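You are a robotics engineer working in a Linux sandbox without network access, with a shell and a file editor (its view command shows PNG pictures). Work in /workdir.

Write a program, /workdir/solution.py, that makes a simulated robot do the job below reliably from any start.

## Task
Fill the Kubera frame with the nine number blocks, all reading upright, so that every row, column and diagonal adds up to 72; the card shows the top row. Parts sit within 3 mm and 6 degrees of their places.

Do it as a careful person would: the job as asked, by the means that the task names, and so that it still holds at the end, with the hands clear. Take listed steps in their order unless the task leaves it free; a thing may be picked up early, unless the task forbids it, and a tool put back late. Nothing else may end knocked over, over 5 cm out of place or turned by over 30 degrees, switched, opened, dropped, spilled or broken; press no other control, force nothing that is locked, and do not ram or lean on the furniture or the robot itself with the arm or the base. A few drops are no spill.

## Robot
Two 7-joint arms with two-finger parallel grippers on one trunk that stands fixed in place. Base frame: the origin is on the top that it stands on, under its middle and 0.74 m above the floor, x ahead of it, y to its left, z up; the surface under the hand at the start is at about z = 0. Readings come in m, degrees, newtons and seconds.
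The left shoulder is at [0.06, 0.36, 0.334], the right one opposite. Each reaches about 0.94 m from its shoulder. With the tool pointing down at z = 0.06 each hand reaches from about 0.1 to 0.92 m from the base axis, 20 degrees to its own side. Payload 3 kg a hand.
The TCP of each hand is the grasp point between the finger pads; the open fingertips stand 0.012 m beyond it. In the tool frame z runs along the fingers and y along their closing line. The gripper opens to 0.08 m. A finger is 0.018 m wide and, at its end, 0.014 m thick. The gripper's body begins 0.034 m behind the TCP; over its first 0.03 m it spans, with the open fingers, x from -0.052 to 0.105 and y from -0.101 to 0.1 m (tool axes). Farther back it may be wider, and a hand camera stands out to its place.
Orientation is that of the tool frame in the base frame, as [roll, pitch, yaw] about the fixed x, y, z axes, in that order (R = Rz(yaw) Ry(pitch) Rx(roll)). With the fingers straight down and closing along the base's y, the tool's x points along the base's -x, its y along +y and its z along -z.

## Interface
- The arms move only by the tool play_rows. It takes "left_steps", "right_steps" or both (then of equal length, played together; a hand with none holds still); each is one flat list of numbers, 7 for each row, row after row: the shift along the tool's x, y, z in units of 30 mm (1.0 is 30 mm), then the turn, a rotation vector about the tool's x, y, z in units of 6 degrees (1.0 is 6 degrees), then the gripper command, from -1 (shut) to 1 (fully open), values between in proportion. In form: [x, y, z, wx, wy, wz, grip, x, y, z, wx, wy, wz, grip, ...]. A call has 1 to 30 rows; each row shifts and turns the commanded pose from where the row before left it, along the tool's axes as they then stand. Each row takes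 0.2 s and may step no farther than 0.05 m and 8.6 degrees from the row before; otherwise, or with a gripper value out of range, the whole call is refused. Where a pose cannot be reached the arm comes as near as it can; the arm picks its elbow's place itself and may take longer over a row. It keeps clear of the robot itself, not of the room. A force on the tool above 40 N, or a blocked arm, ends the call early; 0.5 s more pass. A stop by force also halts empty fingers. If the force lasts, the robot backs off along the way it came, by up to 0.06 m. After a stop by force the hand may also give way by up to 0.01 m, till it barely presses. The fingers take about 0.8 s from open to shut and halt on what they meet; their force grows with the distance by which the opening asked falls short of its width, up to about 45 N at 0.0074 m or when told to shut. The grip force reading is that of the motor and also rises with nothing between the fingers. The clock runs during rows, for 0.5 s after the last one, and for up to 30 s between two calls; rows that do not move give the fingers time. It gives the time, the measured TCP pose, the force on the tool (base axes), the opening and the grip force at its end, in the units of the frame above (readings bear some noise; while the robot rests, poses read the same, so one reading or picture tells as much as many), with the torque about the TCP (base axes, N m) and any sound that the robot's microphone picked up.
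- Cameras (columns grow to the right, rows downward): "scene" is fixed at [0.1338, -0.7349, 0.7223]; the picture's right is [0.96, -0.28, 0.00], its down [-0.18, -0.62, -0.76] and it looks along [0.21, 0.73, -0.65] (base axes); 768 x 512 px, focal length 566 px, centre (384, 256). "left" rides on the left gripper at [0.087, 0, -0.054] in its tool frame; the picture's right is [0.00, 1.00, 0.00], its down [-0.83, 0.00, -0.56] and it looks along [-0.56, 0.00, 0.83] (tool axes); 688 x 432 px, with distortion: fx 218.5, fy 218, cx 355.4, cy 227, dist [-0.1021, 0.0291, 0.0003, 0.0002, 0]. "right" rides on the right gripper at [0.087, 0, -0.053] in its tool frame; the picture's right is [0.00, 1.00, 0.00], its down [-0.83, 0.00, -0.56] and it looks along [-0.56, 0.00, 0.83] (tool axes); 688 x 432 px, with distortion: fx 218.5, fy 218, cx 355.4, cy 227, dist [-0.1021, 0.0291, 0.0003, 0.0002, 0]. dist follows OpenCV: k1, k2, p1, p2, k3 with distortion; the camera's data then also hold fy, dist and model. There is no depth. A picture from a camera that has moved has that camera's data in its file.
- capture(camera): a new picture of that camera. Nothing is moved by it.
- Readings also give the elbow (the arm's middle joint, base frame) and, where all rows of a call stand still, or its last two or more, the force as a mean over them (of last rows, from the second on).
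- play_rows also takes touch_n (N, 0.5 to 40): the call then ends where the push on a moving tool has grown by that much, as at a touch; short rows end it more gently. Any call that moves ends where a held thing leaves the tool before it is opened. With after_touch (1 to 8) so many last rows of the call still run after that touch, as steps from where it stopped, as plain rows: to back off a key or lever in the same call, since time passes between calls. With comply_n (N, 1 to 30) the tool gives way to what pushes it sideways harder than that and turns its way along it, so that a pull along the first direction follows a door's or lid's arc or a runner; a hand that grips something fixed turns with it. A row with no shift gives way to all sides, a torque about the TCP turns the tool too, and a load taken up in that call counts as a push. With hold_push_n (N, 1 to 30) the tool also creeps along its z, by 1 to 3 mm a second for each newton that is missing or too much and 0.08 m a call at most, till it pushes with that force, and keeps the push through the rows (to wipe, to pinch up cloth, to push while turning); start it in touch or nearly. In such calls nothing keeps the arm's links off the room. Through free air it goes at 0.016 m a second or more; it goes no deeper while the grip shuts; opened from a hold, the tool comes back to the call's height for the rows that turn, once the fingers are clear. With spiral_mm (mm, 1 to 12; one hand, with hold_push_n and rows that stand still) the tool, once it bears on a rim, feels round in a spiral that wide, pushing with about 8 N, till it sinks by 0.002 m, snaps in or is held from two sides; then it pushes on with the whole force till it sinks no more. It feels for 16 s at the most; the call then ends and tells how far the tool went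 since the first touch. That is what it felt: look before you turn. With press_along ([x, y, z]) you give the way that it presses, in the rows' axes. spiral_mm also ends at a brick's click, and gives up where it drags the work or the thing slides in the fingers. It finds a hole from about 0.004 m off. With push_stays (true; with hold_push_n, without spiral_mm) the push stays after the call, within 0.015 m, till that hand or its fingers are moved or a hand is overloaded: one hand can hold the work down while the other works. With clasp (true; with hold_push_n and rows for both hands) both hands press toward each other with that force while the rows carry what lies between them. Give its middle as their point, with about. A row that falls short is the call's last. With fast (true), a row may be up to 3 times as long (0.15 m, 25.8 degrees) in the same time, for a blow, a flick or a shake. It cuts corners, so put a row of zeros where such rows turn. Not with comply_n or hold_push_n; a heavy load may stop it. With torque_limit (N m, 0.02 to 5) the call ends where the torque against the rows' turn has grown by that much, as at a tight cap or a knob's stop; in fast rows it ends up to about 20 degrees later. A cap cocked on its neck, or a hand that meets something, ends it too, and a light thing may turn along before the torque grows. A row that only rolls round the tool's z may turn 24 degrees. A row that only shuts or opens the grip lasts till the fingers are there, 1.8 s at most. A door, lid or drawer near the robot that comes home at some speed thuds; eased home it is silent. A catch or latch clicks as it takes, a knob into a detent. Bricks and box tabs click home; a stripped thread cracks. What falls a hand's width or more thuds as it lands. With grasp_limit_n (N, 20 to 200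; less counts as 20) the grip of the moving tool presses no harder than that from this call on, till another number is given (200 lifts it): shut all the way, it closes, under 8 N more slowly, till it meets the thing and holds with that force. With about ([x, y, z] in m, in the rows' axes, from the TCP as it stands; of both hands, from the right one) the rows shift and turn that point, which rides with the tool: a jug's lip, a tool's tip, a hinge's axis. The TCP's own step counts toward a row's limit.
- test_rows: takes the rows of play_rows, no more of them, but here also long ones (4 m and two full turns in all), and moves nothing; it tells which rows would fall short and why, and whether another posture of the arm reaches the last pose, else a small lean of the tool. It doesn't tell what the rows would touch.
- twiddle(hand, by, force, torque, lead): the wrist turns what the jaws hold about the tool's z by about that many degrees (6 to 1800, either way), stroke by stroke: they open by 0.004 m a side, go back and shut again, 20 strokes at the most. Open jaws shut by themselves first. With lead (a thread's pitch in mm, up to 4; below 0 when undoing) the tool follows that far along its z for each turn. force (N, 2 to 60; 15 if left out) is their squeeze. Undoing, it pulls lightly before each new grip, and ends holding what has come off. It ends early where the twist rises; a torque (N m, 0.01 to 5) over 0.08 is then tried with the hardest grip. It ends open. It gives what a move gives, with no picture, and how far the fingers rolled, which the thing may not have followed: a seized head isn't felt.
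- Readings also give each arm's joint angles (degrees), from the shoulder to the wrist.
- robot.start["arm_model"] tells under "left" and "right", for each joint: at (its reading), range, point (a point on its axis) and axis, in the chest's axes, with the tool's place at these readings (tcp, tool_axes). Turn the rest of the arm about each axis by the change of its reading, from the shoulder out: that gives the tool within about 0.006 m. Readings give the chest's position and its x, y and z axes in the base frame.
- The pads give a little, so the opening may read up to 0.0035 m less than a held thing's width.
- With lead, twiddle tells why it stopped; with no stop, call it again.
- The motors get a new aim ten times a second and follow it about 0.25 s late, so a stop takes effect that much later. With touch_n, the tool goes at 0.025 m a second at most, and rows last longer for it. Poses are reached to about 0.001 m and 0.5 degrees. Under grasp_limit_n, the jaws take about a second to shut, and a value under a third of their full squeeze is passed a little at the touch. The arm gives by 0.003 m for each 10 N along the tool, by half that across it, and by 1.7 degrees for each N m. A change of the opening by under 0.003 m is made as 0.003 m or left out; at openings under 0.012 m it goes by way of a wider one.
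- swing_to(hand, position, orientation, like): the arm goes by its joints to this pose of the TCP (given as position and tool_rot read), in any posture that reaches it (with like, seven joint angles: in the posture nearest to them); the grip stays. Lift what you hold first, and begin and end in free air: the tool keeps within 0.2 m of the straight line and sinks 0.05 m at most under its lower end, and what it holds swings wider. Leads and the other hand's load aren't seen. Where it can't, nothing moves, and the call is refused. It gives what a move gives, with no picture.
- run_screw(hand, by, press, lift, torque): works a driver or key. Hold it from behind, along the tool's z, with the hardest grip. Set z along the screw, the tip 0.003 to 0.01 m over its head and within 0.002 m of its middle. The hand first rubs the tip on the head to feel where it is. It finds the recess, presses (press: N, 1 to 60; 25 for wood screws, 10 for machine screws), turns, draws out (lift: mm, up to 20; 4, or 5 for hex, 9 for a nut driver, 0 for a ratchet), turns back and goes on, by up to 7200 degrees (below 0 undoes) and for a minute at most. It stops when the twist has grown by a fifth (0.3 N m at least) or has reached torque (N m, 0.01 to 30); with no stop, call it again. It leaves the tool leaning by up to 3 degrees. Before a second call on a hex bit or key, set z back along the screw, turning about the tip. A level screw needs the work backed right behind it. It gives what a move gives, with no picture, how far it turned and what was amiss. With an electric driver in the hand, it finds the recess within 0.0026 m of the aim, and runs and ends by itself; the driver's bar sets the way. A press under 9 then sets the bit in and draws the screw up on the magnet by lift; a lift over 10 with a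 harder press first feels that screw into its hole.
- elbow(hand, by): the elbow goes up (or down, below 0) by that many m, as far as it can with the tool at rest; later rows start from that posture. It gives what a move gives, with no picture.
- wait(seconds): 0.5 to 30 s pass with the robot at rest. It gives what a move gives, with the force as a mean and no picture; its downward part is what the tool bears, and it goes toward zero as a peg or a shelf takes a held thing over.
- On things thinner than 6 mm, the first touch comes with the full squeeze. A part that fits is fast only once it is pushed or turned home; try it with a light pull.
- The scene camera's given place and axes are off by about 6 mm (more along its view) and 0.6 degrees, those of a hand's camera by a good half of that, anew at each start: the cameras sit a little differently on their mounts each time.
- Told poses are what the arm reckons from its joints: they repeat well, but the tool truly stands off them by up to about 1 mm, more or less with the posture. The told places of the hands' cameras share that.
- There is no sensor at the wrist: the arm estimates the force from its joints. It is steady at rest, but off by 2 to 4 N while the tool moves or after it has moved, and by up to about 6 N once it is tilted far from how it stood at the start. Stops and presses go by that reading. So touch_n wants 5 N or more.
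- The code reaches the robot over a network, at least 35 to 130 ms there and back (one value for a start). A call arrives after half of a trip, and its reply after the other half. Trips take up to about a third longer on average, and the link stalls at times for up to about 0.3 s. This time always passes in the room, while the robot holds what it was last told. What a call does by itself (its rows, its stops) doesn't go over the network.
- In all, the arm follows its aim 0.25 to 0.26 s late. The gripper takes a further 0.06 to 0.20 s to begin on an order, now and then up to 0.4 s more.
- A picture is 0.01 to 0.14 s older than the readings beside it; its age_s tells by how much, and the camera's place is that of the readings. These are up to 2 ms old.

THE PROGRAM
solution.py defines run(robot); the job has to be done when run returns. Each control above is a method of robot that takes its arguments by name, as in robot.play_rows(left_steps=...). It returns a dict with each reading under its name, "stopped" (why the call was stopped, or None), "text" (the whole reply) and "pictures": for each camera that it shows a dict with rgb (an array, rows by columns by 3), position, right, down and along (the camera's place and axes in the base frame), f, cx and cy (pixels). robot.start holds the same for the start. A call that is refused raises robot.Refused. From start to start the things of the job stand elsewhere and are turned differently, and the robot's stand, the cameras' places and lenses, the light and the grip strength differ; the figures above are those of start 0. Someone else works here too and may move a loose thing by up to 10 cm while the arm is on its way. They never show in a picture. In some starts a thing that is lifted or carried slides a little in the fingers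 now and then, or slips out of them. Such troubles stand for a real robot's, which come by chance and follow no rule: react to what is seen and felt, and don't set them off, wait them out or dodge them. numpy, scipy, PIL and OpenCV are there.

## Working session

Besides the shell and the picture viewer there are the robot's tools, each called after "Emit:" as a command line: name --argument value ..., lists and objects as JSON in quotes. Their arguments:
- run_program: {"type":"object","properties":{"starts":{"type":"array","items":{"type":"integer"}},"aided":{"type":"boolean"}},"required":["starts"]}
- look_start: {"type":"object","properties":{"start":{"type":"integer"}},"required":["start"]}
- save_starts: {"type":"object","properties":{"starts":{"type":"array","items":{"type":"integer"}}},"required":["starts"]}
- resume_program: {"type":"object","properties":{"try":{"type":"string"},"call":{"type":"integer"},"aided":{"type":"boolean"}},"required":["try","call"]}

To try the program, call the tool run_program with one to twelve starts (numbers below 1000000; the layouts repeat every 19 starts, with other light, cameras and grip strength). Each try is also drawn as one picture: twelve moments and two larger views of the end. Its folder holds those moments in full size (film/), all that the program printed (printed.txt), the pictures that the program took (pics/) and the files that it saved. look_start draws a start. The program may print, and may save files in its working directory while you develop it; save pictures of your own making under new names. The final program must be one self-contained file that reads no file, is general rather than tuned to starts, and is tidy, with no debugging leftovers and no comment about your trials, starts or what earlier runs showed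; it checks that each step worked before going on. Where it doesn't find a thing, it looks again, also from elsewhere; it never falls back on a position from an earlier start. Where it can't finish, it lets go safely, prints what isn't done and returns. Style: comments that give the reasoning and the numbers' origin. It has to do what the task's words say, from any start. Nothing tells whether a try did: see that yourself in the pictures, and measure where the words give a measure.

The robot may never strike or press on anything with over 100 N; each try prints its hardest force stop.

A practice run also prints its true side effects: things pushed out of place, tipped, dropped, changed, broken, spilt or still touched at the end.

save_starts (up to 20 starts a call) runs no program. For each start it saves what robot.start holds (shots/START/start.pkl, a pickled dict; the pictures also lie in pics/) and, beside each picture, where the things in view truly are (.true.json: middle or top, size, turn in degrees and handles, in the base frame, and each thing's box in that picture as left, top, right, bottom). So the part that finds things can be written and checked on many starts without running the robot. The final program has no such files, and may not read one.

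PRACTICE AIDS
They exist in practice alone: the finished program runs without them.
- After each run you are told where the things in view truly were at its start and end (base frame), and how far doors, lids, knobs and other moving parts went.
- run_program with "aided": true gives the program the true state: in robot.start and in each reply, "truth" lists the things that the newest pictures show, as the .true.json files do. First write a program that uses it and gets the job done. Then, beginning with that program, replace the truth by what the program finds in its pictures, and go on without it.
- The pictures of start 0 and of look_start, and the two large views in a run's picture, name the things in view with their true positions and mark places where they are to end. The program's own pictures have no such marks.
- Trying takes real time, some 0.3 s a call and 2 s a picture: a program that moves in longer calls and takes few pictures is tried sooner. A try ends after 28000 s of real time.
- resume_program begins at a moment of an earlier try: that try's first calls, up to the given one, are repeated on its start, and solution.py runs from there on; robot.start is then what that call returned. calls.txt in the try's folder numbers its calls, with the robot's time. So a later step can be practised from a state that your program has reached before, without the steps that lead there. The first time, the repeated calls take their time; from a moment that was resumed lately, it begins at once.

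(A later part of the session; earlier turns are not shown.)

```bash
cd /workdir; wc -l dev/p*.py dev/dbg.py; cat dev/build.sh; cut -c1-200 dev/p0_head.py | head -120
```

```text
   73 dev/p0_head.py
  165 dev/p1_geom.py
  376 dev/p2_vision.py
  136 dev/p3_arm.py
  542 dev/p4_job.py
   19 dev/post.py
   48 dev/dbg.py
 1359 total
#!/bin/bash
# build.sh [final]
cd /workdir
cat dev/p[0-9]*.py > dev/all.py
grep -v '#DBG' dev/all.py > dev/sol.py
if [ "$1" = final ]; then cp dev/sol.py solution.py; else cat dev/all.py dev/dbg.py > solution.py; fi
python3 -c "import ast;ast.parse(open('solution.py').read())"
"""Fill the Kubera frame with the nine number blocks.

The hand cameras find the frame, read the card and read the blocks.  Each block is then gripped,
measured in the fingers against its pocket, fed in by touch and pressed down.  A block that no
single grip can bring to its pocket is first set down on the felt and gripped anew.

Poses are 4 x 4 matrices in the base frame, lengths are in metres and angles in degrees.  The pose
of a block, the frame or the card lies on its printed face: x to the reader's right, y up the print,
z out of the face.
"""
import itertools
from collections import Counter, namedtuple

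import cv2
import numpy as np
from scipy.ndimage import gaussian_filter1d, map_coordinates
from scipy.spatial.transform import Rotation

# ---------------------------------------------------------------------------------------------
# The things of the job, as measured in calibrated close-up pictures and by touch
# ---------------------------------------------------------------------------------------------
TOTAL = 72
NUMBERS = range(20, 29)
FELT_Z = 0.009                        # top of the felt board; the table is at 0
BLOCK, BLOCK_HEIGHT = 0.041, 0.030
FRAME_Z = FELT_Z + 0.024              # top of the frame; its origin is over the middle pocket
POCKET, POCKET_DEPTH, PITCH = 0.042, 0.012, 0.057
PROUD = BLOCK_HEIGHT - POCKET_DEPTH   # how far a seated block stands out of the frame
CELLS = list(itertools.product(range(3), range(3)))     # (row, column), row 0 next to the label
# Rectangles are (centre x, centre y, width, height).
BOARD = (0, 0, 0.54, 0.26)
FRAME_OUTLINE = (0, 0.012, 0.184, 0.208)
FRAME_LABEL = (0, 0.0982, 0.110, 0.022)
# The card's origin is where the middle line of its face would meet the table.
CARD_SLOPE = 60
CARD_SHEET = (0, 0.156, 0.420, 0.298)
CARD_PANEL = (-0.0835, 0.136, 0.218, 0.238)
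CARD_TILE, CARD_PITCH, CARD_MIDDLE_TILE = 0.064, 0.0695, (-0.0835, 0.126)
CARD_PRINT_SCALE = 1.59               # the card's numbers against those on the blocks

# Outlines of a block's second digit, in 0.1 mm from the middle of the face; "/" begins a hole.
# The first digit stands DIGIT_STEP to the left, and the line runs below both.
DIGIT_STEP = 156
UNDERLINE = "-110,-117 110,-117 110,-140 -110,-140"
DIGITS = {
    0: "80,127 49,123 29,107 16,83 10,41 12,-4 22,-41 42,-63 71,-72 104,-67 125,-51 139,-20 "
       "144,20 142,64 130,100 109,120 / 75,96 88,94 97,86 104,65 105,9 100,-23 93,-36 80,-42 "
       "66,-40 54,-29 49,8 49,53 53,77 60,91",
    1: "66,124 19,94 18,71 24,67 60,89 65,84 65,-35 61,-40 21,-41 17,-47 17,-66 24,-69 147,-70 "
       "150,-61 148,-40 109,-40 104,-35 103,120 98,125",
    2: "39,118 20,101 12,81 12,71 47,69 59,92 77,96 91,93 100,83 102,63 90,44 38,-2 20,-23 9,-42 "
       "8,-66 13,-69 140,-70 143,-64 143,-44 140,-39 62,-39 56,-35 62,-24 114,18 134,42 142,70 "
       "136,98 120,115 98,124 67,126",
    3: "66,129 45,124 28,114 15,98 9,80 14,75 41,73 46,75 55,92 66,98 83,98 95,91 101,77 98,59 "
       "85,48 56,44 55,22 59,15 85,13 98,7 106,-6 105,-24 93,-37 74,-40 56,-34 42,-12 11,-15 "
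       "6,-22 15,-44 31,-60 52,-69 80,-72 103,-68 122,-61 134,-50 142,-36 146,-17 143,2 134,17 "
       "109,31 136,54 141,82 133,104 118,119 94,128",
    4: "88,123 81,119 3,0 2,-25 8,-29 85,-29 89,-35 89,-61 93,-69 119,-69 126,-65 127,-32 "
       "151,-28 152,-8 148,-2 130,-1 126,4 126,119 121,123 / 90,78 89,2 84,-2 39,-1 38,5 83,74",
    5: "134,126 27,125 20,123 14,20 20,17 49,18 68,29 87,29 101,20 109,1 106,-23 96,-35 80,-41 "
       "59,-37 43,-17 11,-21 10,-28 17,-45 35,-62 60,-70 94,-70 121,-59 139,-40 147,-17 147,9 "
       "142,27 131,44 116,54 100,60 77,60 55,52 52,56 55,97 132,97 136,101 137,114",
    6: "76,128 48,121 26,100 12,66 8,17 15,-25 28,-49 41,-60 58,-69 85,-72 111,-66 132,-51 "
       "143,-28 146,1 138,31 116,51 86,56 67,52 51,41 46,44 52,74 60,88 72,96 90,96 107,78 "
       "140,84 132,104 119,118 101,126 / 79,27 95,22 103,12 107,-2 106,-17 100,-31 90,-39 79,-41 "
       "68,-38 58,-31 50,-12 50,6 55,15 63,23",
    7: "138,123 16,124 11,120 11,98 15,93 99,93 104,89 70,36 51,-3 40,-41 39,-64 43,-69 72,-70 "
       "78,-67 82,-30 96,14 142,95 143,118",
    8: "82,129 52,127 33,118 18,104 11,81 17,53 40,34 18,20 10,3 7,-16 11,-36 19,-49 36,-63 "
       "68,-71 103,-68 125,-58 140,-40 146,-17 145,-1 138,17 113,36 131,50 138,64 140,82 136,99 "
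       "129,111 112,123 / 66,21 88,20 102,10 106,-8 105,-22 101,-33 90,-42 68,-43 56,-37 50,-28 "
       "47,-16 48,2 54,13 / 64,101 86,101 100,89 100,62 87,48 63,49 52,63 51,88",
}
```

```bash
cd /workdir; cat dev/p1_geom.py dev/p2_vision.py
```

```text
# ---------------------------------------------------------------------------------------------
# The robot, from its data sheet
# ---------------------------------------------------------------------------------------------
HANDS = ("left", "right")
SIDE = {"left": 1, "right": -1}
FULL_OPENING = 0.08
FINGERTIP = 0.012                     # beyond the TCP
DOWN = np.diag([-1.0, 1.0, -1.0, 1.0])    # fingers down, camera on the robot's side


# ---------------------------------------------------------------------------------------------
# Poses and boxes
# ---------------------------------------------------------------------------------------------
def shift(x=0.0, y=0.0, z=0.0):
    pose = np.eye(4)
    pose[:3, 3] = x, y, z
    return pose


def turn(x=0.0, y=0.0, z=0.0):
    """The turn with this rotation vector."""
    pose = np.eye(4)
    pose[:3, :3] = cv2.Rodrigues(np.radians([x, y, z]))[0]
    return pose


def nudge(step):
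    """A small change of pose: three shifts in mm, then three turns in degrees."""
    return shift(*np.multiply(step[:3], 0.001)) @ turn(*step[3:6])


def inverse(pose):
    return np.linalg.inv(pose)


def apply(pose, points):
    return np.asarray(points) @ pose[:3, :3].T + pose[:3, 3]


def moved_to(pose, position):
    return shift(*(position - pose[:3, 3])) @ pose


def length(vectors):
    return np.linalg.norm(vectors, axis=-1)


def unit(vectors):
    return vectors / np.maximum(length(vectors), 1e-12)[..., None]


def rotation_vector(pose):
    return Rotation.from_matrix(pose[:3, :3]).as_rotvec(degrees=True)


def near(a, b, distance, angle):
    between = inverse(a) @ b
    return length(between[:3, 3]) <= distance and length(rotation_vector(between)) <= angle


def wrap(angle):
    return (angle + 180) % 360 - 180


def bearing(vector):
    return np.degrees(np.arctan2(vector[1], vector[0]))


def slant(vector):
    """Angle between a unit vector and straight up."""
    return np.degrees(np.arccos(np.clip(vector[2], -1, 1)))


def level(pose, z):
    """The same place and heading, but lying flat at height z."""
    return shift(*pose[:2, 3], z) @ turn(z=bearing(pose[:3, 0]))


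def plane_grid(xs, ys):
    x, y = np.meshgrid(xs, ys)
    return np.stack([x, y, np.zeros_like(x)], -1)


def centred(count, step):
    return (np.arange(count) - (count - 1) / 2) * step


def pocket_centre(cell):
    return (cell[1] - 1) * PITCH, (1 - cell[0]) * PITCH


def tile_centre(cell):
    return (CARD_MIDDLE_TILE[0] + (cell[1] - 1) * CARD_PITCH,
            CARD_MIDDLE_TILE[1] + (1 - cell[0]) * CARD_PITCH)


Box = namedtuple("Box", "pose half")


def box(pose, xs, ys, zs):
    """The box that spans these ranges in the axes of pose."""
    spans = np.array([xs, ys, zs], float)
    return Box(pose @ shift(*spans.mean(1)), np.abs(spans[:, 1] - spans[:, 0]) / 2)


def block_box(pose):
    return box(pose, (-BLOCK / 2, BLOCK / 2), (-BLOCK / 2, BLOCK / 2), (-BLOCK_HEIGHT, 0))


def frame_box(pose):
    _, y, width, height = FRAME_OUTLINE
    return box(pose, (-width / 2, width / 2), (y - height / 2, y + height / 2), (FELT_Z - FRAME_Z, 0))


def card_box(pose):
    """The card and the stand behind it, with 10 mm to spare: a touch could topple it."""
    _, y, width, height = CARD_SHEET
    return box(pose, (-width / 2 - 0.01, width / 2 + 0.01), (-0.05, y + height / 2 + 0.01), (-0.18, 0.01))


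def finger_boxes(tool, opening):
    """A finger is 14.5 mm thick at its tip and thickens in steps to 27 mm at its root."""
    steps = ((0.0155, 0.008, FINGERTIP), (0.018, 0.002, 0.008), (0.021, -0.007, 0.002),
             (0.027, -0.034, -0.007))
    return [box(tool, (-0.01, 0.01), (side * opening / 2, side * (opening / 2 + thick)), (back, front))
            for side in (-1, 1) for thick, back, front in steps]


def hand_boxes(tool, opening):
    return finger_boxes(tool, opening) + [
        box(tool, (-0.04, 0.04), (-0.105, 0.105), (-0.11, -0.033)),      # the gripper's body
        box(tool, (0.03, 0.107), (-0.025, 0.025), (-0.12, -0.033)),      # the camera on its rod
        box(tool, (-0.075, 0.075), (-0.075, 0.075), (-0.30, -0.11))]     # the wrist


def clearance(some, others):
    """The least gap between two sets of boxes, by separating axes; below 0 they overlap."""
    if not some or not others:
        return np.inf
    a, b = np.broadcast_arrays(np.array([one.pose for one in some])[:, None],
                               np.array([one.pose for one in others])[None])
    axes_a, axes_b = a[..., :3, :3].swapaxes(2, 3), b[..., :3, :3].swapaxes(2, 3)
    crossed = np.cross(axes_a[:, :, :, None], axes_b[:, :, None]).reshape(*a.shape[:2], 9, 3)
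    axes = np.concatenate([axes_a, axes_b, unit(crossed + 1e-9)], 2)
    apart = np.abs(np.einsum("nmkc,nmc->nmk", axes, b[..., :3, 3] - a[..., :3, 3]))
    apart -= np.einsum("nmkj,nj->nmk", np.abs(axes @ a[..., :3, :3]), [one.half for one in some])
    apart -= np.einsum("nmkj,mj->nmk", np.abs(axes @ b[..., :3, :3]), [one.half for one in others])
    return apart.max(2).min()


def solve(residuals, start, spread, rounds, outlier=np.inf):
    """Gauss-Newton least squares.  Each unknown is expected within its spread of 0, and residuals
    beyond outlier lose weight."""
    x = np.array(start, float)
    stiffness = 1 / np.square(np.maximum(spread, 1e-6))
    for _ in range(rounds):
        errors = residuals(x)
        slopes = np.array([residuals(x + step) - errors for step in 0.05 * np.eye(len(x))]) / 0.05
        weighted = slopes / (1 + (errors / outlier) ** 2)
        step = np.linalg.solve(weighted @ slopes.T + np.diag(stiffness), weighted @ errors + stiffness * x)
        x -= step
        if np.abs(step).max() < 0.01:
            break
    return x


# ---------------------------------------------------------------------------------------------
# Pictures
# ---------------------------------------------------------------------------------------------
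class View:
    """One picture of a hand camera.  The mount corrects its told data: a nudge of the camera's
    pose, then the focal length's error in per cent."""

    def __init__(self, picture, mount, tool, opening):
        self.picture, self.tool = picture, tool
        self.rgb = np.asarray(picture["rgb"], np.float32)
        # Blur mixes light, not pixel values, so print is compared with the gamma taken out.
        self.light = ((self.rgb / 255) ** 2.2).mean(2)
        self.told = shift(*picture["position"])
        axes = np.column_stack([picture["right"], picture["down"], picture["along"]])
        self.told[:3, :3] = Rotation.from_matrix(axes).as_matrix()
        self.fingers = finger_boxes(tool, opening)
        self.set_mount(mount)

    def set_mount(self, mount):
        self.camera = self.told @ nudge(mount)
        self.eye = self.camera[:3, 3]
        self.focal = np.array([self.picture["f"], self.picture["fy"]]) * (1 + mount[6] / 100)

    def project(self, points):
        local = (points - self.eye) @ self.camera[:3, :3]
        x, y = np.moveaxis(np.clip(local[..., :2] / np.maximum(local[..., 2:], 1e-4), -4, 4), -1, 0)
        k1, k2, p1, p2, k3 = self.picture["dist"]
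        r2 = x * x + y * y
        radial = 1 + r2 * (k1 + r2 * (k2 + r2 * k3))
        bent = np.stack([x * radial + 2 * p1 * x * y + p2 * (r2 + 2 * x * x),
                         y * radial + 2 * p2 * x * y + p1 * (r2 + 2 * y * y)], -1)
        # The told centre counts from the picture's corner, array indices from a pixel's middle.
        return bent * self.focal + [self.picture["cx"] - 0.5, self.picture["cy"] - 0.5]

    def sample(self, image, points):
        return cv2.remap(image, self.project(points).astype(np.float32), None, cv2.INTER_LINEAR,
                         borderMode=cv2.BORDER_REPLICATE)

    def covers(self, points):
        """Which points fall into the picture, whose lowest tenth shows the gripper's body."""
        pixels = self.project(points)
        rows, columns = self.light.shape
        return ((pixels > 3) & (pixels < (columns - 4, 0.9 * rows))).all(-1)

    def sees(self, points, boxes=(), margin=0.0015):
        """Which points are in the picture and hidden neither by the fingers nor by the boxes."""
        seen = self.covers(points)
        for pose, half in [*self.fingers, *boxes]:
            eye = (self.eye - pose[:3, 3]) @ pose[:3, :3]
            rays = (points - self.eye) @ pose[:3, :3] + 1e-12
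            first, second = (-half - margin - eye) / rays, (half + margin - eye) / rays
            enters, leaves = np.minimum(first, second).max(-1), np.maximum(first, second).min(-1)
            seen &= (enters > leaves) | (enters > 1) | (leaves < 0)
        return seen


def blur(image, sigma):
    return cv2.GaussianBlur(image, (0, 0), sigma, borderType=cv2.BORDER_REPLICATE)


def inside(points, rectangle):
    x, y, width, height = rectangle
    return (np.abs(points[..., 0] - x) < width / 2) & (np.abs(points[..., 1] - y) < height / 2)


def search(view, image, template, pixel, z, headings, count, either_sign=False):
    """The level poses at height z where a template fits an image (0 to 1) best, the best first."""
    radius = min(1.5 * (view.eye[2] - z), 0.45)          # farther out, things are seen too flatly
    middle = view.eye[:2] + view.camera[:2, 2] * radius / 2
    steps = centred(int(2 * radius / pixel) + max(template.shape), pixel)
    grid = plane_grid(steps, steps)
    corner_to_middle = (np.array([*template.shape[::-1], 1]) - 1) / 2 * pixel
    # A faint chequer keeps blank patches from correlating by chance.
    chequer = 0.03 * (np.indices(grid.shape[:2]).sum(0) % 2).astype(np.float32)
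    peaks = []
    for heading in headings:
        plane = shift(*middle, z) @ turn(z=heading)
        flat = blur(view.sample(image, apply(plane, grid)), 0.8) + chequer
        scores = cv2.matchTemplate(flat, blur(template, 0.8), cv2.TM_CCOEFF_NORMED)
        scores = np.abs(scores) if either_sign else scores
        rows, columns = np.nonzero((scores == cv2.dilate(scores, np.ones((9, 9)))) & (scores > 0.35))
        places = apply(plane, grid[rows, columns] + corner_to_middle)
        seen = view.sees(places)
        peaks += zip(scores[rows, columns][seen], places[seen], itertools.repeat(heading))
    poses = []
    for _, place, heading in sorted(peaks, key=lambda peak: -peak[0])[:3000]:
        rivals = [bearing(other[:3, 0]) for other in poses if length(place - other[:3, 3]) < 0.015]
        if len(rivals) < 2 and all(abs(wrap(heading - rival)) > 35 for rival in rivals):
            poses.append(shift(*place) @ turn(z=heading))
            if len(poses) == count:
                break
    return poses


# ---------------------------------------------------------------------------------------------
# Reading numbers
# ---------------------------------------------------------------------------------------------
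FACE_PIXEL = 0.0005
FACE = plane_grid(centred(72, FACE_PIXEL), centred(72, FACE_PIXEL))     # the face less its bevel
SHADING = np.linalg.qr(np.column_stack([np.ones(72 * 72), FACE.reshape(-1, 3)[:, :2]]))[0]
SECOND_DIGIT = inside(FACE, (0.008, 0.003, 0.017, 0.023))
LEGIBLE = 0.85                        # a true number correlates with its print by 0.9 or more

Reading = namedtuple("Reading", "number pose score")


def draw_number(number):
    """The ink on a block's face, on the grid FACE."""
    ink = np.zeros((1440, 1440), np.uint8)               # four pixels to 0.1 mm
    for outline, left in ((DIGITS[number // 10], DIGIT_STEP), (DIGITS[number % 10], 0), (UNDERLINE, 0)):
        loops = [np.array([point.split(",") for point in loop.split()], int) for loop in outline.split("/")]
        cv2.fillPoly(ink, [(loop - (left, 0)) * 4 + 720 for loop in loops], 1)
    return cv2.resize(ink.astype(np.float32), FACE.shape[:2], interpolation=cv2.INTER_AREA)


PRINTS = {number: draw_number(number) for number in NUMBERS}
ANY_PRINT = np.mean(list(PRINTS.values()), 0)


def pattern(patch):
    """A patch as a unit vector, without its brightness and any even shading across it."""
    return unit(patch.ravel() - SHADING @ (patch.ravel() @ SHADING))


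def face_patch(view, pose, scale=1.0):
    pixels = view.project(apply(pose, FACE * scale))
    return map_coordinates(view.light, [pixels[..., 1], pixels[..., 0]], float, order=1, mode="nearest")


def as_seen(view, pose, ink, scale=1.0):
    """A print with the blur, about 0.7 pixels, that it has in this view."""
    pixels = view.project(apply(pose, np.eye(3) * (1, 1, 0) * FACE_PIXEL * scale))
    across, up = np.clip(0.7 / (length(pixels[:2] - pixels[2]) + 1e-6), 0.3, 8)
    return cv2.GaussianBlur(ink, (0, 0), across, sigmaY=up, borderType=cv2.BORDER_REPLICATE)


def fit_print(view, pose, ink, blurs, spread=(10, 10, 10, 15, 15, 15), scale=1.0):
    """Lay a print onto the picture, from coarse to fine.  Gives the pose and the correlation."""
    x = np.zeros(6)
    for sigma in blurs:
        def seen(step):
            return pattern(blur(face_patch(view, pose @ nudge(step), scale), sigma))
        wanted = pattern(blur(as_seen(view, pose @ nudge(x), ink, scale), sigma))
        wanted *= np.sign(seen(x) @ wanted)              # the ink may be light or dark
        # The factor weighs the picture against the spread; a blurred one tells less.
        x = solve(lambda step: (seen(step) - wanted) * 60 / (1 + sigma), x, spread, 6)
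    return pose @ nudge(x), seen(x) @ wanted


def likeliest_number(view, pose, scale=1.0):
    patch = face_patch(view, pose, scale)[SECOND_DIGIT]

    def likeness(number):
        ink = as_seen(view, pose, PRINTS[number], scale)[SECOND_DIGIT]
        return abs(unit(ink - ink.mean()) @ unit(patch - patch.mean()))
    return max(NUMBERS, key=likeness)


def faces(view, pose):
    """Whether a face at this pose is turned to the camera enough to be read (within 75 degrees)."""
    return unit(view.eye - pose[:3, 3]) @ pose[:3, 2] > 0.26


def read_number(view, guess, scale=1.0):
    """The number printed at about this pose, with its exact pose, or None."""
    if not (faces(view, guess) and view.covers(guess[:3, 3])):
        return None
    pose, score = fit_print(view, guess, ANY_PRINT, (4, 2), scale=scale)
    if score < 0.6:
        return None
    number = likeliest_number(view, pose, scale)
    for _ in range(2):
        pose, score = fit_print(view, pose, PRINTS[number], (2, 0.5), scale=scale)
        fitted, number = number, likeliest_number(view, pose, scale)
        if number == fitted:
            whole = view.covers(apply(pose, 0.85 * scale * FACE[::71, ::71])).all()
            return Reading(number, pose, score) if score > LEGIBLE and whole and faces(view, pose) else None
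    return None


def settle(view, reading):
    """One picture gives a block's distance to some per cent and its tilt to some degrees.  If it
    can be lying flat on the felt, on the table or in a pocket, that fixes both."""
    sight = reading.pose[:3, 3] - view.eye
    doubt = 0.0015 + 0.1 * length(sight) * abs(sight[2])
    if slant(reading.pose[:3, 2]) < 5:
        for z in (FELT_Z + BLOCK_HEIGHT, FRAME_Z + PROUD, BLOCK_HEIGHT):
            if abs(z - reading.pose[2, 3]) < doubt:
                flat = level(moved_to(reading.pose, view.eye + sight * (z - view.eye[2]) / sight[2]), z)
                pose, _ = fit_print(view, flat, PRINTS[reading.number], (0.5,), (5, 5, 0, 0, 0, 5))
                return reading._replace(pose=pose)
    return reading


def find_blocks(view, z=FELT_Z + BLOCK_HEIGHT):
    """The blocks that show their number at about height z, as {number: Reading}."""
    template = cv2.resize(ANY_PRINT, (24, 24), interpolation=cv2.INTER_AREA)
    found = {}
    for guess in search(view, np.sqrt(view.light), template, 3 * FACE_PIXEL, z, range(0, 360, 10), 70, True):
        if any(length(guess[:2, 3] - other.pose[:2, 3]) < 0.02 for other in found.values()):
            continue
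        reading = read_number(view, guess)
        # The card's larger numbers read as blocks that hang high in the air.
        if reading and 0.012 < reading.pose[2, 3] < 0.095:
            if reading.number not in found or reading.score > found[reading.number].score:
                found[reading.number] = settle(view, reading)
    return found


# ---------------------------------------------------------------------------------------------
# The frame
# ---------------------------------------------------------------------------------------------
RIM, OUTLINE, LABEL = range(3)
# How far the frame may seem to lie off its height and off level (mm, degrees) once a camera is
# calibrated: the arm's own error, which changes with its posture.
POSTURE_ERROR = np.array([0.4, 0.4, 0.4, 0.12, 0.12, 0.12])
MOUNT_ERROR = np.array([4, 4, 4, 0.5, 0.5, 0.5, 0.4])
FRAME_DOUBT = np.array([3, 3, 0.5, 0.15, 0.15, 1])

Edges = namedtuple("Edges", "points pixels normals expected")


def frame_model():
    """Points 5 mm apart on the edges of the frame's top, their outward normals and their kind."""
    shapes = [((*pocket_centre(cell), POCKET, POCKET), RIM) for cell in CELLS]
    rows = []
    for (x, y, width, height), kind in shapes + [(FRAME_OUTLINE, OUTLINE), (FRAME_LABEL, LABEL)]:
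        for nx, ny in ((1, 0), (-1, 0), (0, 1), (0, -1)):
            span = height if nx else width
            for along in centred(int(span / 0.005) - 1, 0.005):
                point = (x + nx * width / 2 + ny * along, y + ny * height / 2 + nx * along, 0)
                rows.append((point, (nx, ny, 0), kind))
    return [np.array(column) for column in zip(*rows)]


FRAME_MODEL = frame_model()


def frame_edges(view, frame, reach, boxes=()):
    """Where the picture shows the frame's edges, within reach pixels of where they should be."""
    points, outward, kind = FRAME_MODEL
    pixels = view.project(apply(frame, points))
    tangents = unit(view.project(apply(frame, points + 1e-4 * np.cross(outward, (0, 0, 1)))) - pixels)
    normals = tangents[:, ::-1] * (1, -1)
    # A wall seen as a sliver puts a second edge right beside its top edge and pulls it aside.
    wall = ((view.project(apply(frame, points - (0, 0, POCKET_DEPTH))) - pixels) * normals).sum(1)
    wall *= np.where(kind == RIM, -1, 2)
    usable = view.sees(apply(frame, points), boxes, 0.002) & ((kind == LABEL) | (wall < -0.5) | (wall > 3))

    offsets = np.arange(-reach - 1, reach + 1.1, 0.25)
    lines = pixels[:, None] + offsets[:, None] * normals[:, None]
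    colours = np.mean([cv2.remap(view.rgb, (lines + step * tangents[:, None]).astype(np.float32), None,
                                 cv2.INTER_CUBIC, borderMode=cv2.BORDER_REPLICATE) for step in range(-2, 3)], 0)
    slopes = 4 * gaussian_filter1d(colours, 2.5, axis=1, order=1, mode="nearest")
    # Outward it gets lighter at a pocket's rim and darker at the label's.
    sense = np.select([kind == RIM, kind == LABEL], [1, -1])[:, None]
    strength = length(slopes) * (slopes.sum(2) * sense >= 0)
    before, here, after = strength[:, :-2], strength[:, 1:-1], strength[:, 2:]
    merit = ((here > before) & (here >= after) & (here > 3)) * np.sqrt(here)
    best = np.arange(len(points)), (merit * np.exp(-0.5 * (offsets[1:-1] / reach) ** 2)).argmax(1)
    between = (before - after)[best] / np.minimum((before - 2 * here + after)[best], -1e-9) / 8
    found = pixels + (offsets[1:-1][best[1]] + between)[:, None] * normals
    keep = usable & (merit[best] > 0)
    return Edges(points[keep], found[keep], normals[keep], usable.sum())


def edge_errors(view, frame, edges):
    return ((view.project(apply(frame, edges.points)) - edges.pixels) * edges.normals).sum(1)


def fit_frame(view, guess, reaches, spread, boxes=()):
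    """The frame's pose near a guess, and the share of its visible edges that bear it out."""
    x = np.zeros(6)
    for reach in reaches:
        edges = frame_edges(view, guess @ nudge(x), reach, boxes)
        if len(edges.points) < 20:
            return guess, 0.0
        x = solve(lambda step: edge_errors(view, guess @ nudge(step), edges) * 2, x, spread, 5, reach / 2)
    frame = guess @ nudge(x)
    return frame, (np.abs(edge_errors(view, frame, edges)) < 0.7).sum() / edges.expected


def find_frame(view, boxes=()):
    """The frame's pose or None.  The yellow label proposes it, the edges have to bear it out."""
    red, green, blue = np.moveaxis(view.rgb, 2, 0)
    yellowness = (np.minimum(red, green) - blue) / 255
    template = inside(plane_grid(centred(68, 0.002), centred(17, 0.002)), (0, 0, *FRAME_LABEL[2:]))
    labels = search(view, yellowness, template.astype(np.float32), 0.002, FRAME_Z, range(0, 180, 3), 4)
    fits = [fit_frame(view, label @ turn(z=flip) @ shift(y=-FRAME_LABEL[1]), (7, 5, 3, 2, 1.5),
                      (10, 10, 3, 0.4, 0.4, 4), boxes) for label in labels for flip in (0, 180)]
    frame, share = max(fits, key=lambda fit: fit[1], default=(None, 0))
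    return frame if share > 0.55 else None


def find_board(view, frame):
    """The pose of the felt board under the frame, or None: a grey oblong on the red-brown table."""
    red, green, _ = np.moveaxis(view.rgb, 2, 0)
    greyness = -np.minimum(np.abs(red - green) / (red + green + 10), 0.2)
    template = inside(plane_grid(centred(98, 0.006), centred(50, 0.006)), BOARD).astype(np.float32)
    boards = search(view, greyness, template, 0.006, FELT_Z, range(0, 180, 2), 5)
    return next((board for board in boards if inside(apply(inverse(board), frame[:3, 3]), BOARD)), None)


def calibrate(views, frames):
    """The camera's mount and the frame's pose that agree with the frame as found in all views.
    The mount's error turns with the hand while the frame stays, which tells the two apart."""
    sightings = [(view, frame_edges(view, frame, 1.5, boxes)) for view, (frame, boxes) in zip(views, frames)]
    start = level(frames[-1][0], FRAME_Z)

    def errors(x):
        each = []
        for (view, edges), posture in zip(sightings, x[13:].reshape(-1, 6)):
            view.set_mount(x[:7])
            each.append(2 * edge_errors(view, start @ nudge(x[7:13] + posture), edges))
        return np.concatenate(each)
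    spread = np.concatenate([MOUNT_ERROR, (10, 10, 0, 0, 0, 3), np.tile(POSTURE_ERROR, len(views))])
    x = solve(errors, np.zeros(len(spread)), spread, 3)
    x = solve(errors, x, spread, 6, 0.8)
    for view in views:
        view.set_mount(x[:7])
    return x[:7], start @ nudge(x[7:13]), np.abs(x / np.maximum(spread, 1e-3)).max()


# ---------------------------------------------------------------------------------------------
# The card
# ---------------------------------------------------------------------------------------------
def card_shades(points):
    """Rough brightness of the card's print: white sheet, brown panel, tan tiles with a mark."""
    shades = np.where(inside(points, CARD_PANEL), 0.3, np.where(inside(points, CARD_SHEET), 1.0, 0.35))
    for cell in CELLS:
        shades[inside(points, (*tile_centre(cell), CARD_TILE, CARD_TILE))] = 0.8 if cell[0] else 0.65
        if cell[0]:
            shades[inside(points, (*tile_centre(cell), 0.016, 0.036))] = 0.5
    return shades.astype(np.float32)


def find_card(view):
    """The card's pose and the three numbers of its top row, or None."""
    grid = plane_grid(np.arange(-0.206, 0.06, 0.004), np.arange(-0.006, 0.232, 0.004))
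    template = card_shades(grid)
    grey = view.rgb.mean(2)
    # The card stands before the robot and faces it: try each distance and heading, and slide the
    # template sideways along that plane.
    strip = plane_grid(np.arange(-0.7, 0.7, 0.004), grid[:, 0, 1])
    guesses = []
    for heading, distance in itertools.product(range(-30, 31, 4), np.arange(0.3, 0.72, 0.008)):
        foot = turn(z=heading - 90) @ shift(y=distance)
        flat = view.sample(grey, apply(foot @ turn(x=CARD_SLOPE), strip))
        scores = cv2.matchTemplate(blur(flat, 1), blur(template, 1), cv2.TM_CCOEFF_NORMED)[0]
        guesses.append((scores.max(), foot @ shift(x=strip[0, scores.argmax(), 0] - grid[0, 0, 0])))

    def contrast(image, sigma):
        return unit((blur(image, sigma) - blur(image, 8)).ravel())
    for _, foot in sorted(guesses, key=lambda guess: -guess[0])[:8]:
        for sigma in (2, 1):
            def errors(step):
                flat = view.sample(grey, apply(foot @ nudge(step * (10, 10, 0, 0, 0, 3)) @ turn(x=CARD_SLOPE), grid))
                return (contrast(flat, sigma) - contrast(template, sigma)) * 30
            foot = foot @ nudge(solve(errors, np.zeros(6), np.full(6, 3), 10) * (10, 10, 0, 0, 0, 3))
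        card = foot @ turn(x=CARD_SLOPE)
        tiles = [card @ shift(*tile_centre((0, column))) for column in range(3)]
        readings = [read_number(view, tile, CARD_PRINT_SCALE) for tile in tiles]
        if all(reading and near(reading.pose, tile, 0.025, 15) for reading, tile in zip(readings, tiles)):
            return card, [reading.number for reading in readings]
    return None


def magic_square(top):
    """{number: cell} for the square with this top row, or None if there is none.  The middle is
    a third of the total, and each line through it fixes the cell across from a known one."""
    middle = TOTAL // 3
    bottom = [TOTAL - middle - number for number in reversed(top)]
    numbers = top + [TOTAL - above - below for above, below in zip(top, bottom)] + bottom
    return dict(zip(numbers, CELLS)) if sum(top) == TOTAL and sorted(numbers) == list(NUMBERS) else None
```

```bash
cd /workdir; cat dev/p3_arm.py dev/dbg.py
```

```text
# ---------------------------------------------------------------------------------------------
# Moving an arm
# ---------------------------------------------------------------------------------------------
class Setback(Exception):
    """A step did not work; the job can go on after another look."""


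GROUND = box(np.eye(4), (-2, 2), (-2, 2), (-1, FELT_Z))
# The post between the arms (foot, bracket, pole) and the arms' own feet and columns.
FIXTURES = [box(np.eye(4), (-0.055, 0.055), (-0.055, 0.055), (0, 0.1)),
            box(np.eye(4), (-0.12, 0.08), (-0.032, 0.032), (0, 0.15)),
            box(np.eye(4), (-0.035, 0.035), (-0.035, 0.035), (0, 1))] + [
    box(shift(0.06, 0.36 * side), xs, ys, zs) for side in (-1, 1) for xs, ys, zs in (
        ((-0.15, 0.075), (-0.07, 0.07), (0, 0.14)), ((-0.058, 0.058), (-0.058, 0.058), (0.14, 0.4)))]


class Arm:
    def __init__(self, robot, hand):
        self.robot, self.hand = robot, hand
        self.shoulder = np.add(robot.start["chest position"], robot.start["arm_model"][hand]["point"][0])
        self.take(robot.start)
        self.aim = self.tool              # the commanded pose, from which the next row steps
        self.grip = 1.0
        self.mount = np.zeros(7)
        self.calibrated = False
        self.held = None                  # pose of the gripped block in the tool's axes

    def take(self, reply):
        self.tool = shift(*reply[self.hand + "_position"])
        self.tool[:3, :3] = Rotation.from_euler("xyz", reply[self.hand + "_tool_rot"], degrees=True).as_matrix()
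        self.force = np.array(reply[self.hand + "_wrist_force"])
        self.opening = reply[self.hand + "_opening"]

    def look(self):
        picture = self.robot.capture(camera=self.hand)["pictures"][self.hand]
        return View(picture, self.mount, self.tool, self.opening)

    def grips_block(self):
        """The pads give, so a block reads up to 3.5 mm narrower than it is."""
        return self.grip == -1 and BLOCK - 0.004 < self.opening < BLOCK + 0.0015

    def boxes(self, tool, held=None):
        if held is None:
            return hand_boxes(tool, self.opening)
        return hand_boxes(tool, BLOCK) + [block_box(tool @ held)]

    def wrist_offset(self, tool):
        """From the shoulder to the last joint, which lies 0.207 m behind the TCP."""
        return tool[:3, 3] - 0.207 * tool[:3, 2] - self.shoulder

    def heading(self, tool):
        """The tool's turn about the vertical, and how far that winds the last joint from the
        middle of its range.  That middle lies 45 degrees inward of the arm's direction."""
        _, _, z, w = Rotation.from_matrix((DOWN @ tool)[:3, :3]).as_quat()
        middle = bearing(self.wrist_offset(tool)) - 45 * SIDE[self.hand]
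        wound = wrap(-2 * np.degrees(np.arctan2(z, w)) - middle)
        return middle + wound, wound

    def strain(self, tool):
        """A quick guess at how awkward a pose is: 0 if easy, about 1 at a limit, infinite beyond.
        The elbow lets the wrist's middle be 0.2 to 0.72 m from the shoulder; it lies 0.088 m
        short of the last joint, which turns by 164 degrees either way."""
        offset, axis = self.wrist_offset(tool), tool[:3, 2]
        outward = offset * (1, 1, 0)
        span = length(offset - 0.088 * unit(outward - axis * (outward @ axis)))
        wound = abs(self.heading(tool)[1])
        if not 0.195 < span < 0.716 or wound > 160:
            return np.inf
        return max(0, (0.25 - span) / 0.04, (span - 0.68) / 0.03) + max(0, (wound - 130) / 25)

    def sweep(self, start, goal, step=0.035):
        """Poses from start to goal that turn the way the last joint allows and swerve round the
        arm's own shoulder."""
        headings = [self.heading(pose)[0] for pose in (start, goal)]
        ends = np.array([[*pose[:3, 3], heading, *rotation_vector(inverse(turn(z=heading) @ DOWN) @ pose)]
                         for pose, heading in zip((start, goal), headings)])
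        change = ends[1] - ends[0]
        count = int(max(length(change[:3]) / step, length(change[3:]) / 7.5)) + 1
        least = min(0.33, *(length(self.wrist_offset(pose)[:2]) for pose in (start, goal)))
        poses = []
        for between in np.linspace(*ends, count + 1)[1:]:
            pose = shift(*between[:3]) @ turn(z=between[3]) @ DOWN @ turn(*between[4:])
            outward = self.wrist_offset(pose)[:2]
            poses.append(shift(*unit(outward) * max(0, least - length(outward))) @ pose)
        return poses

    def steps(self, poses):
        """The rows that lead from the aim through these poses, as the argument of a call."""
        numbers = []
        for before, after in zip([self.aim] + poses, poses):
            step = inverse(before) @ after
            numbers += [*step[:3, 3] / 0.03, *rotation_vector(step) / 6, self.grip]
        return {self.hand + "_steps": [float(number) for number in numbers]}

    def reaches(self, poses):
        """Whether the robot itself finds all these poses in reach, one after the other."""
        try:
            reply = self.robot.test_rows(**self.steps(poses))
        except self.robot.Refused:
            return False
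        return "short" not in reply["text"]

    def play(self, poses, step=0.045, **options):
        """Go through the poses in rows no longer than step.  False if something stopped the arm."""
        rows = []
        for before, after in zip([self.aim] + poses, poses):
            way = inverse(before) @ after
            count = int(max(length(way[:3, 3]) / step, length(rotation_vector(way)) / 8.4)) + 1
            rows += [before @ shift(*way[:3, 3] * part) @ turn(*rotation_vector(way) * part)
                     for part in np.arange(1, count + 1) / count]
        for first in range(0, len(rows), 30):
            reply = self.robot.play_rows(**self.steps(rows[first:first + 30]), **options)
            self.take(reply)
            self.aim = self.tool if reply["stopped"] else rows[first:first + 30][-1]
            if reply["stopped"]:
                return False
        return True

    def move(self, poses, step=0.045, **options):
        """Go through free air, and make sure of having arrived with what was held."""
        arrived = self.play(poses, step, **options) and near(self.tool, poses[-1], 0.004, 2)
        if self.held is not None and not self.grips_block():
            raise Setback("the block left the fingers")
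        if not arrived:
            raise Setback(f"the {self.hand} hand was stopped on its way")
        # Rows are relative, so small errors in the aim would add up: draw it toward the reading.
        gap = inverse(self.aim) @ self.tool
        self.aim = self.aim @ shift(*gap[:3, 3] * 0.3) @ turn(*rotation_vector(gap) * 0.3)

    def set_opening(self, opening):
        grip = 2 * opening / FULL_OPENING - 1
        if grip != self.grip:
            self.grip = grip
            self.play([self.aim])


import pickle as _pk, time as _tm
_LOG=open('dbg.txt','w'); _REC=open('rec.pkl','wb'); _S={'truth':{},'n':0}
_NAMES=dict(white=20,pink=21,blue=22,orange=23,yellow=24,green=25,purple=26,red=27,black=28)
def _f(a):
    if isinstance(a,np.ndarray): return '['+' '.join('%.2f'%v for v in a.ravel())+']'
    if isinstance(a,float): return '%.3f'%a
    return str(a)
def _w(*a): print(*map(_f,a),file=_LOG,flush=True)
def note(kind,*a):
    if kind=='blocks':
        job,found=a; out=[]
        for n,r in sorted(found.items()):
            t=_S['truth'].get(n); c=block_box(r.pose).pose[:3,3]
            out.append(f"{n}{'S' if n in job.seated else ''}:{r.score:.2f}"+(f",e{length(c-t['centre'])*1e3:.0f}" if t else f",({c[0]*1e3:.0f},{c[1]*1e3:.0f},{c[2]*1e3:.0f})" if n not in job.seated else '')+(f",T{slant(r.pose[:3,2]):.0f}" if slant(r.pose[:3,2])>1 else ''))
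        _w('  blocks',*out,'missing',sorted(job.missing()))
    elif kind=='first':
        j=a[0]; _w('  first',*[None if T is None else np.r_[T[:2,3]*1e3,bearing(T[:3,0])] for T in (j.card,j.frame,j.board)],bool(j.cells))
    elif kind=='held':
        job,view,r=a; H=inverse(view.tool)@r.pose; _w('  held',r.number,r.score,H[:3,3]*1e3,'change',(H[:3,3]-job.arm.held[:3,3])*1e3,rotation_vector(H@inverse(job.arm.held)))
        _pk.dump(('held',_S['n'],job.arm.hand,job.arm.mount,r.number,job.arm.held,H,job.frame,job.block_boxes()and[tuple(b) for b in job.block_boxes()]),_REC)
    elif kind=='seated':
        job,n,r=a
        if r: E=inverse(job.place_of(n))@r.pose; _w('  seated',n,r.number,r.score,E[:3,3]*1e3,rotation_vector(E))
        else: _w('  seated',n,None)
    else: _w(('' if kind.isupper() else '  ')+kind,*a)
class Recorder:
    def __init__(s,robot): s.r=robot; s.start=robot.start; s.Refused=robot.Refused
    def __getattr__(s,name):
        def call(**k):
            _S['n']+=1
            try: r=getattr(s.r,name)(**k)
            except s.Refused as e: _w('  REFUSED',name,e); raise
            for t in r.get('truth') or []:
                key=_NAMES.get(t['name'].split()[0],t['name']); o=_S['truth'].get(key); _S['truth'][key]=t
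                if o and isinstance(key,str) and length(np.subtract(o['centre'],t['centre']))>.0015: _w('  TRUTH moved',key,o['centre'],t['centre'],t.get('yaw'))
            _pk.dump(('call',_S['n'],name,k,{a:b for a,b in r.items() if a!='pictures'}),_REC); _REC.flush()
            if name=='test_rows':
                if 'short' in r['text']: _w('  #%d test'%_S['n'],r['text'][:230])
            elif name=='capture': _w('  #%d pic'%_S['n'])
            else:
                h='left' if 'left_steps' in k or k.get('hand')=='left' else 'right'
                extra=[l for l in r['text'].split('\n') if not l.startswith(('left_','right_','t:','chest','left joints','right joints'))]
                _w('    #%d'%_S['n'],name if name!='play_rows' else '',h[0],'t',r['t'],r[h+'_position'],r[h+'_opening'],r[h+'_wrist_force'],[round(v) for v in r[h+'_joint angles']])
                if extra: _w('  #%d NOTE'%_S['n'],*extra)
            return r
        return call
```

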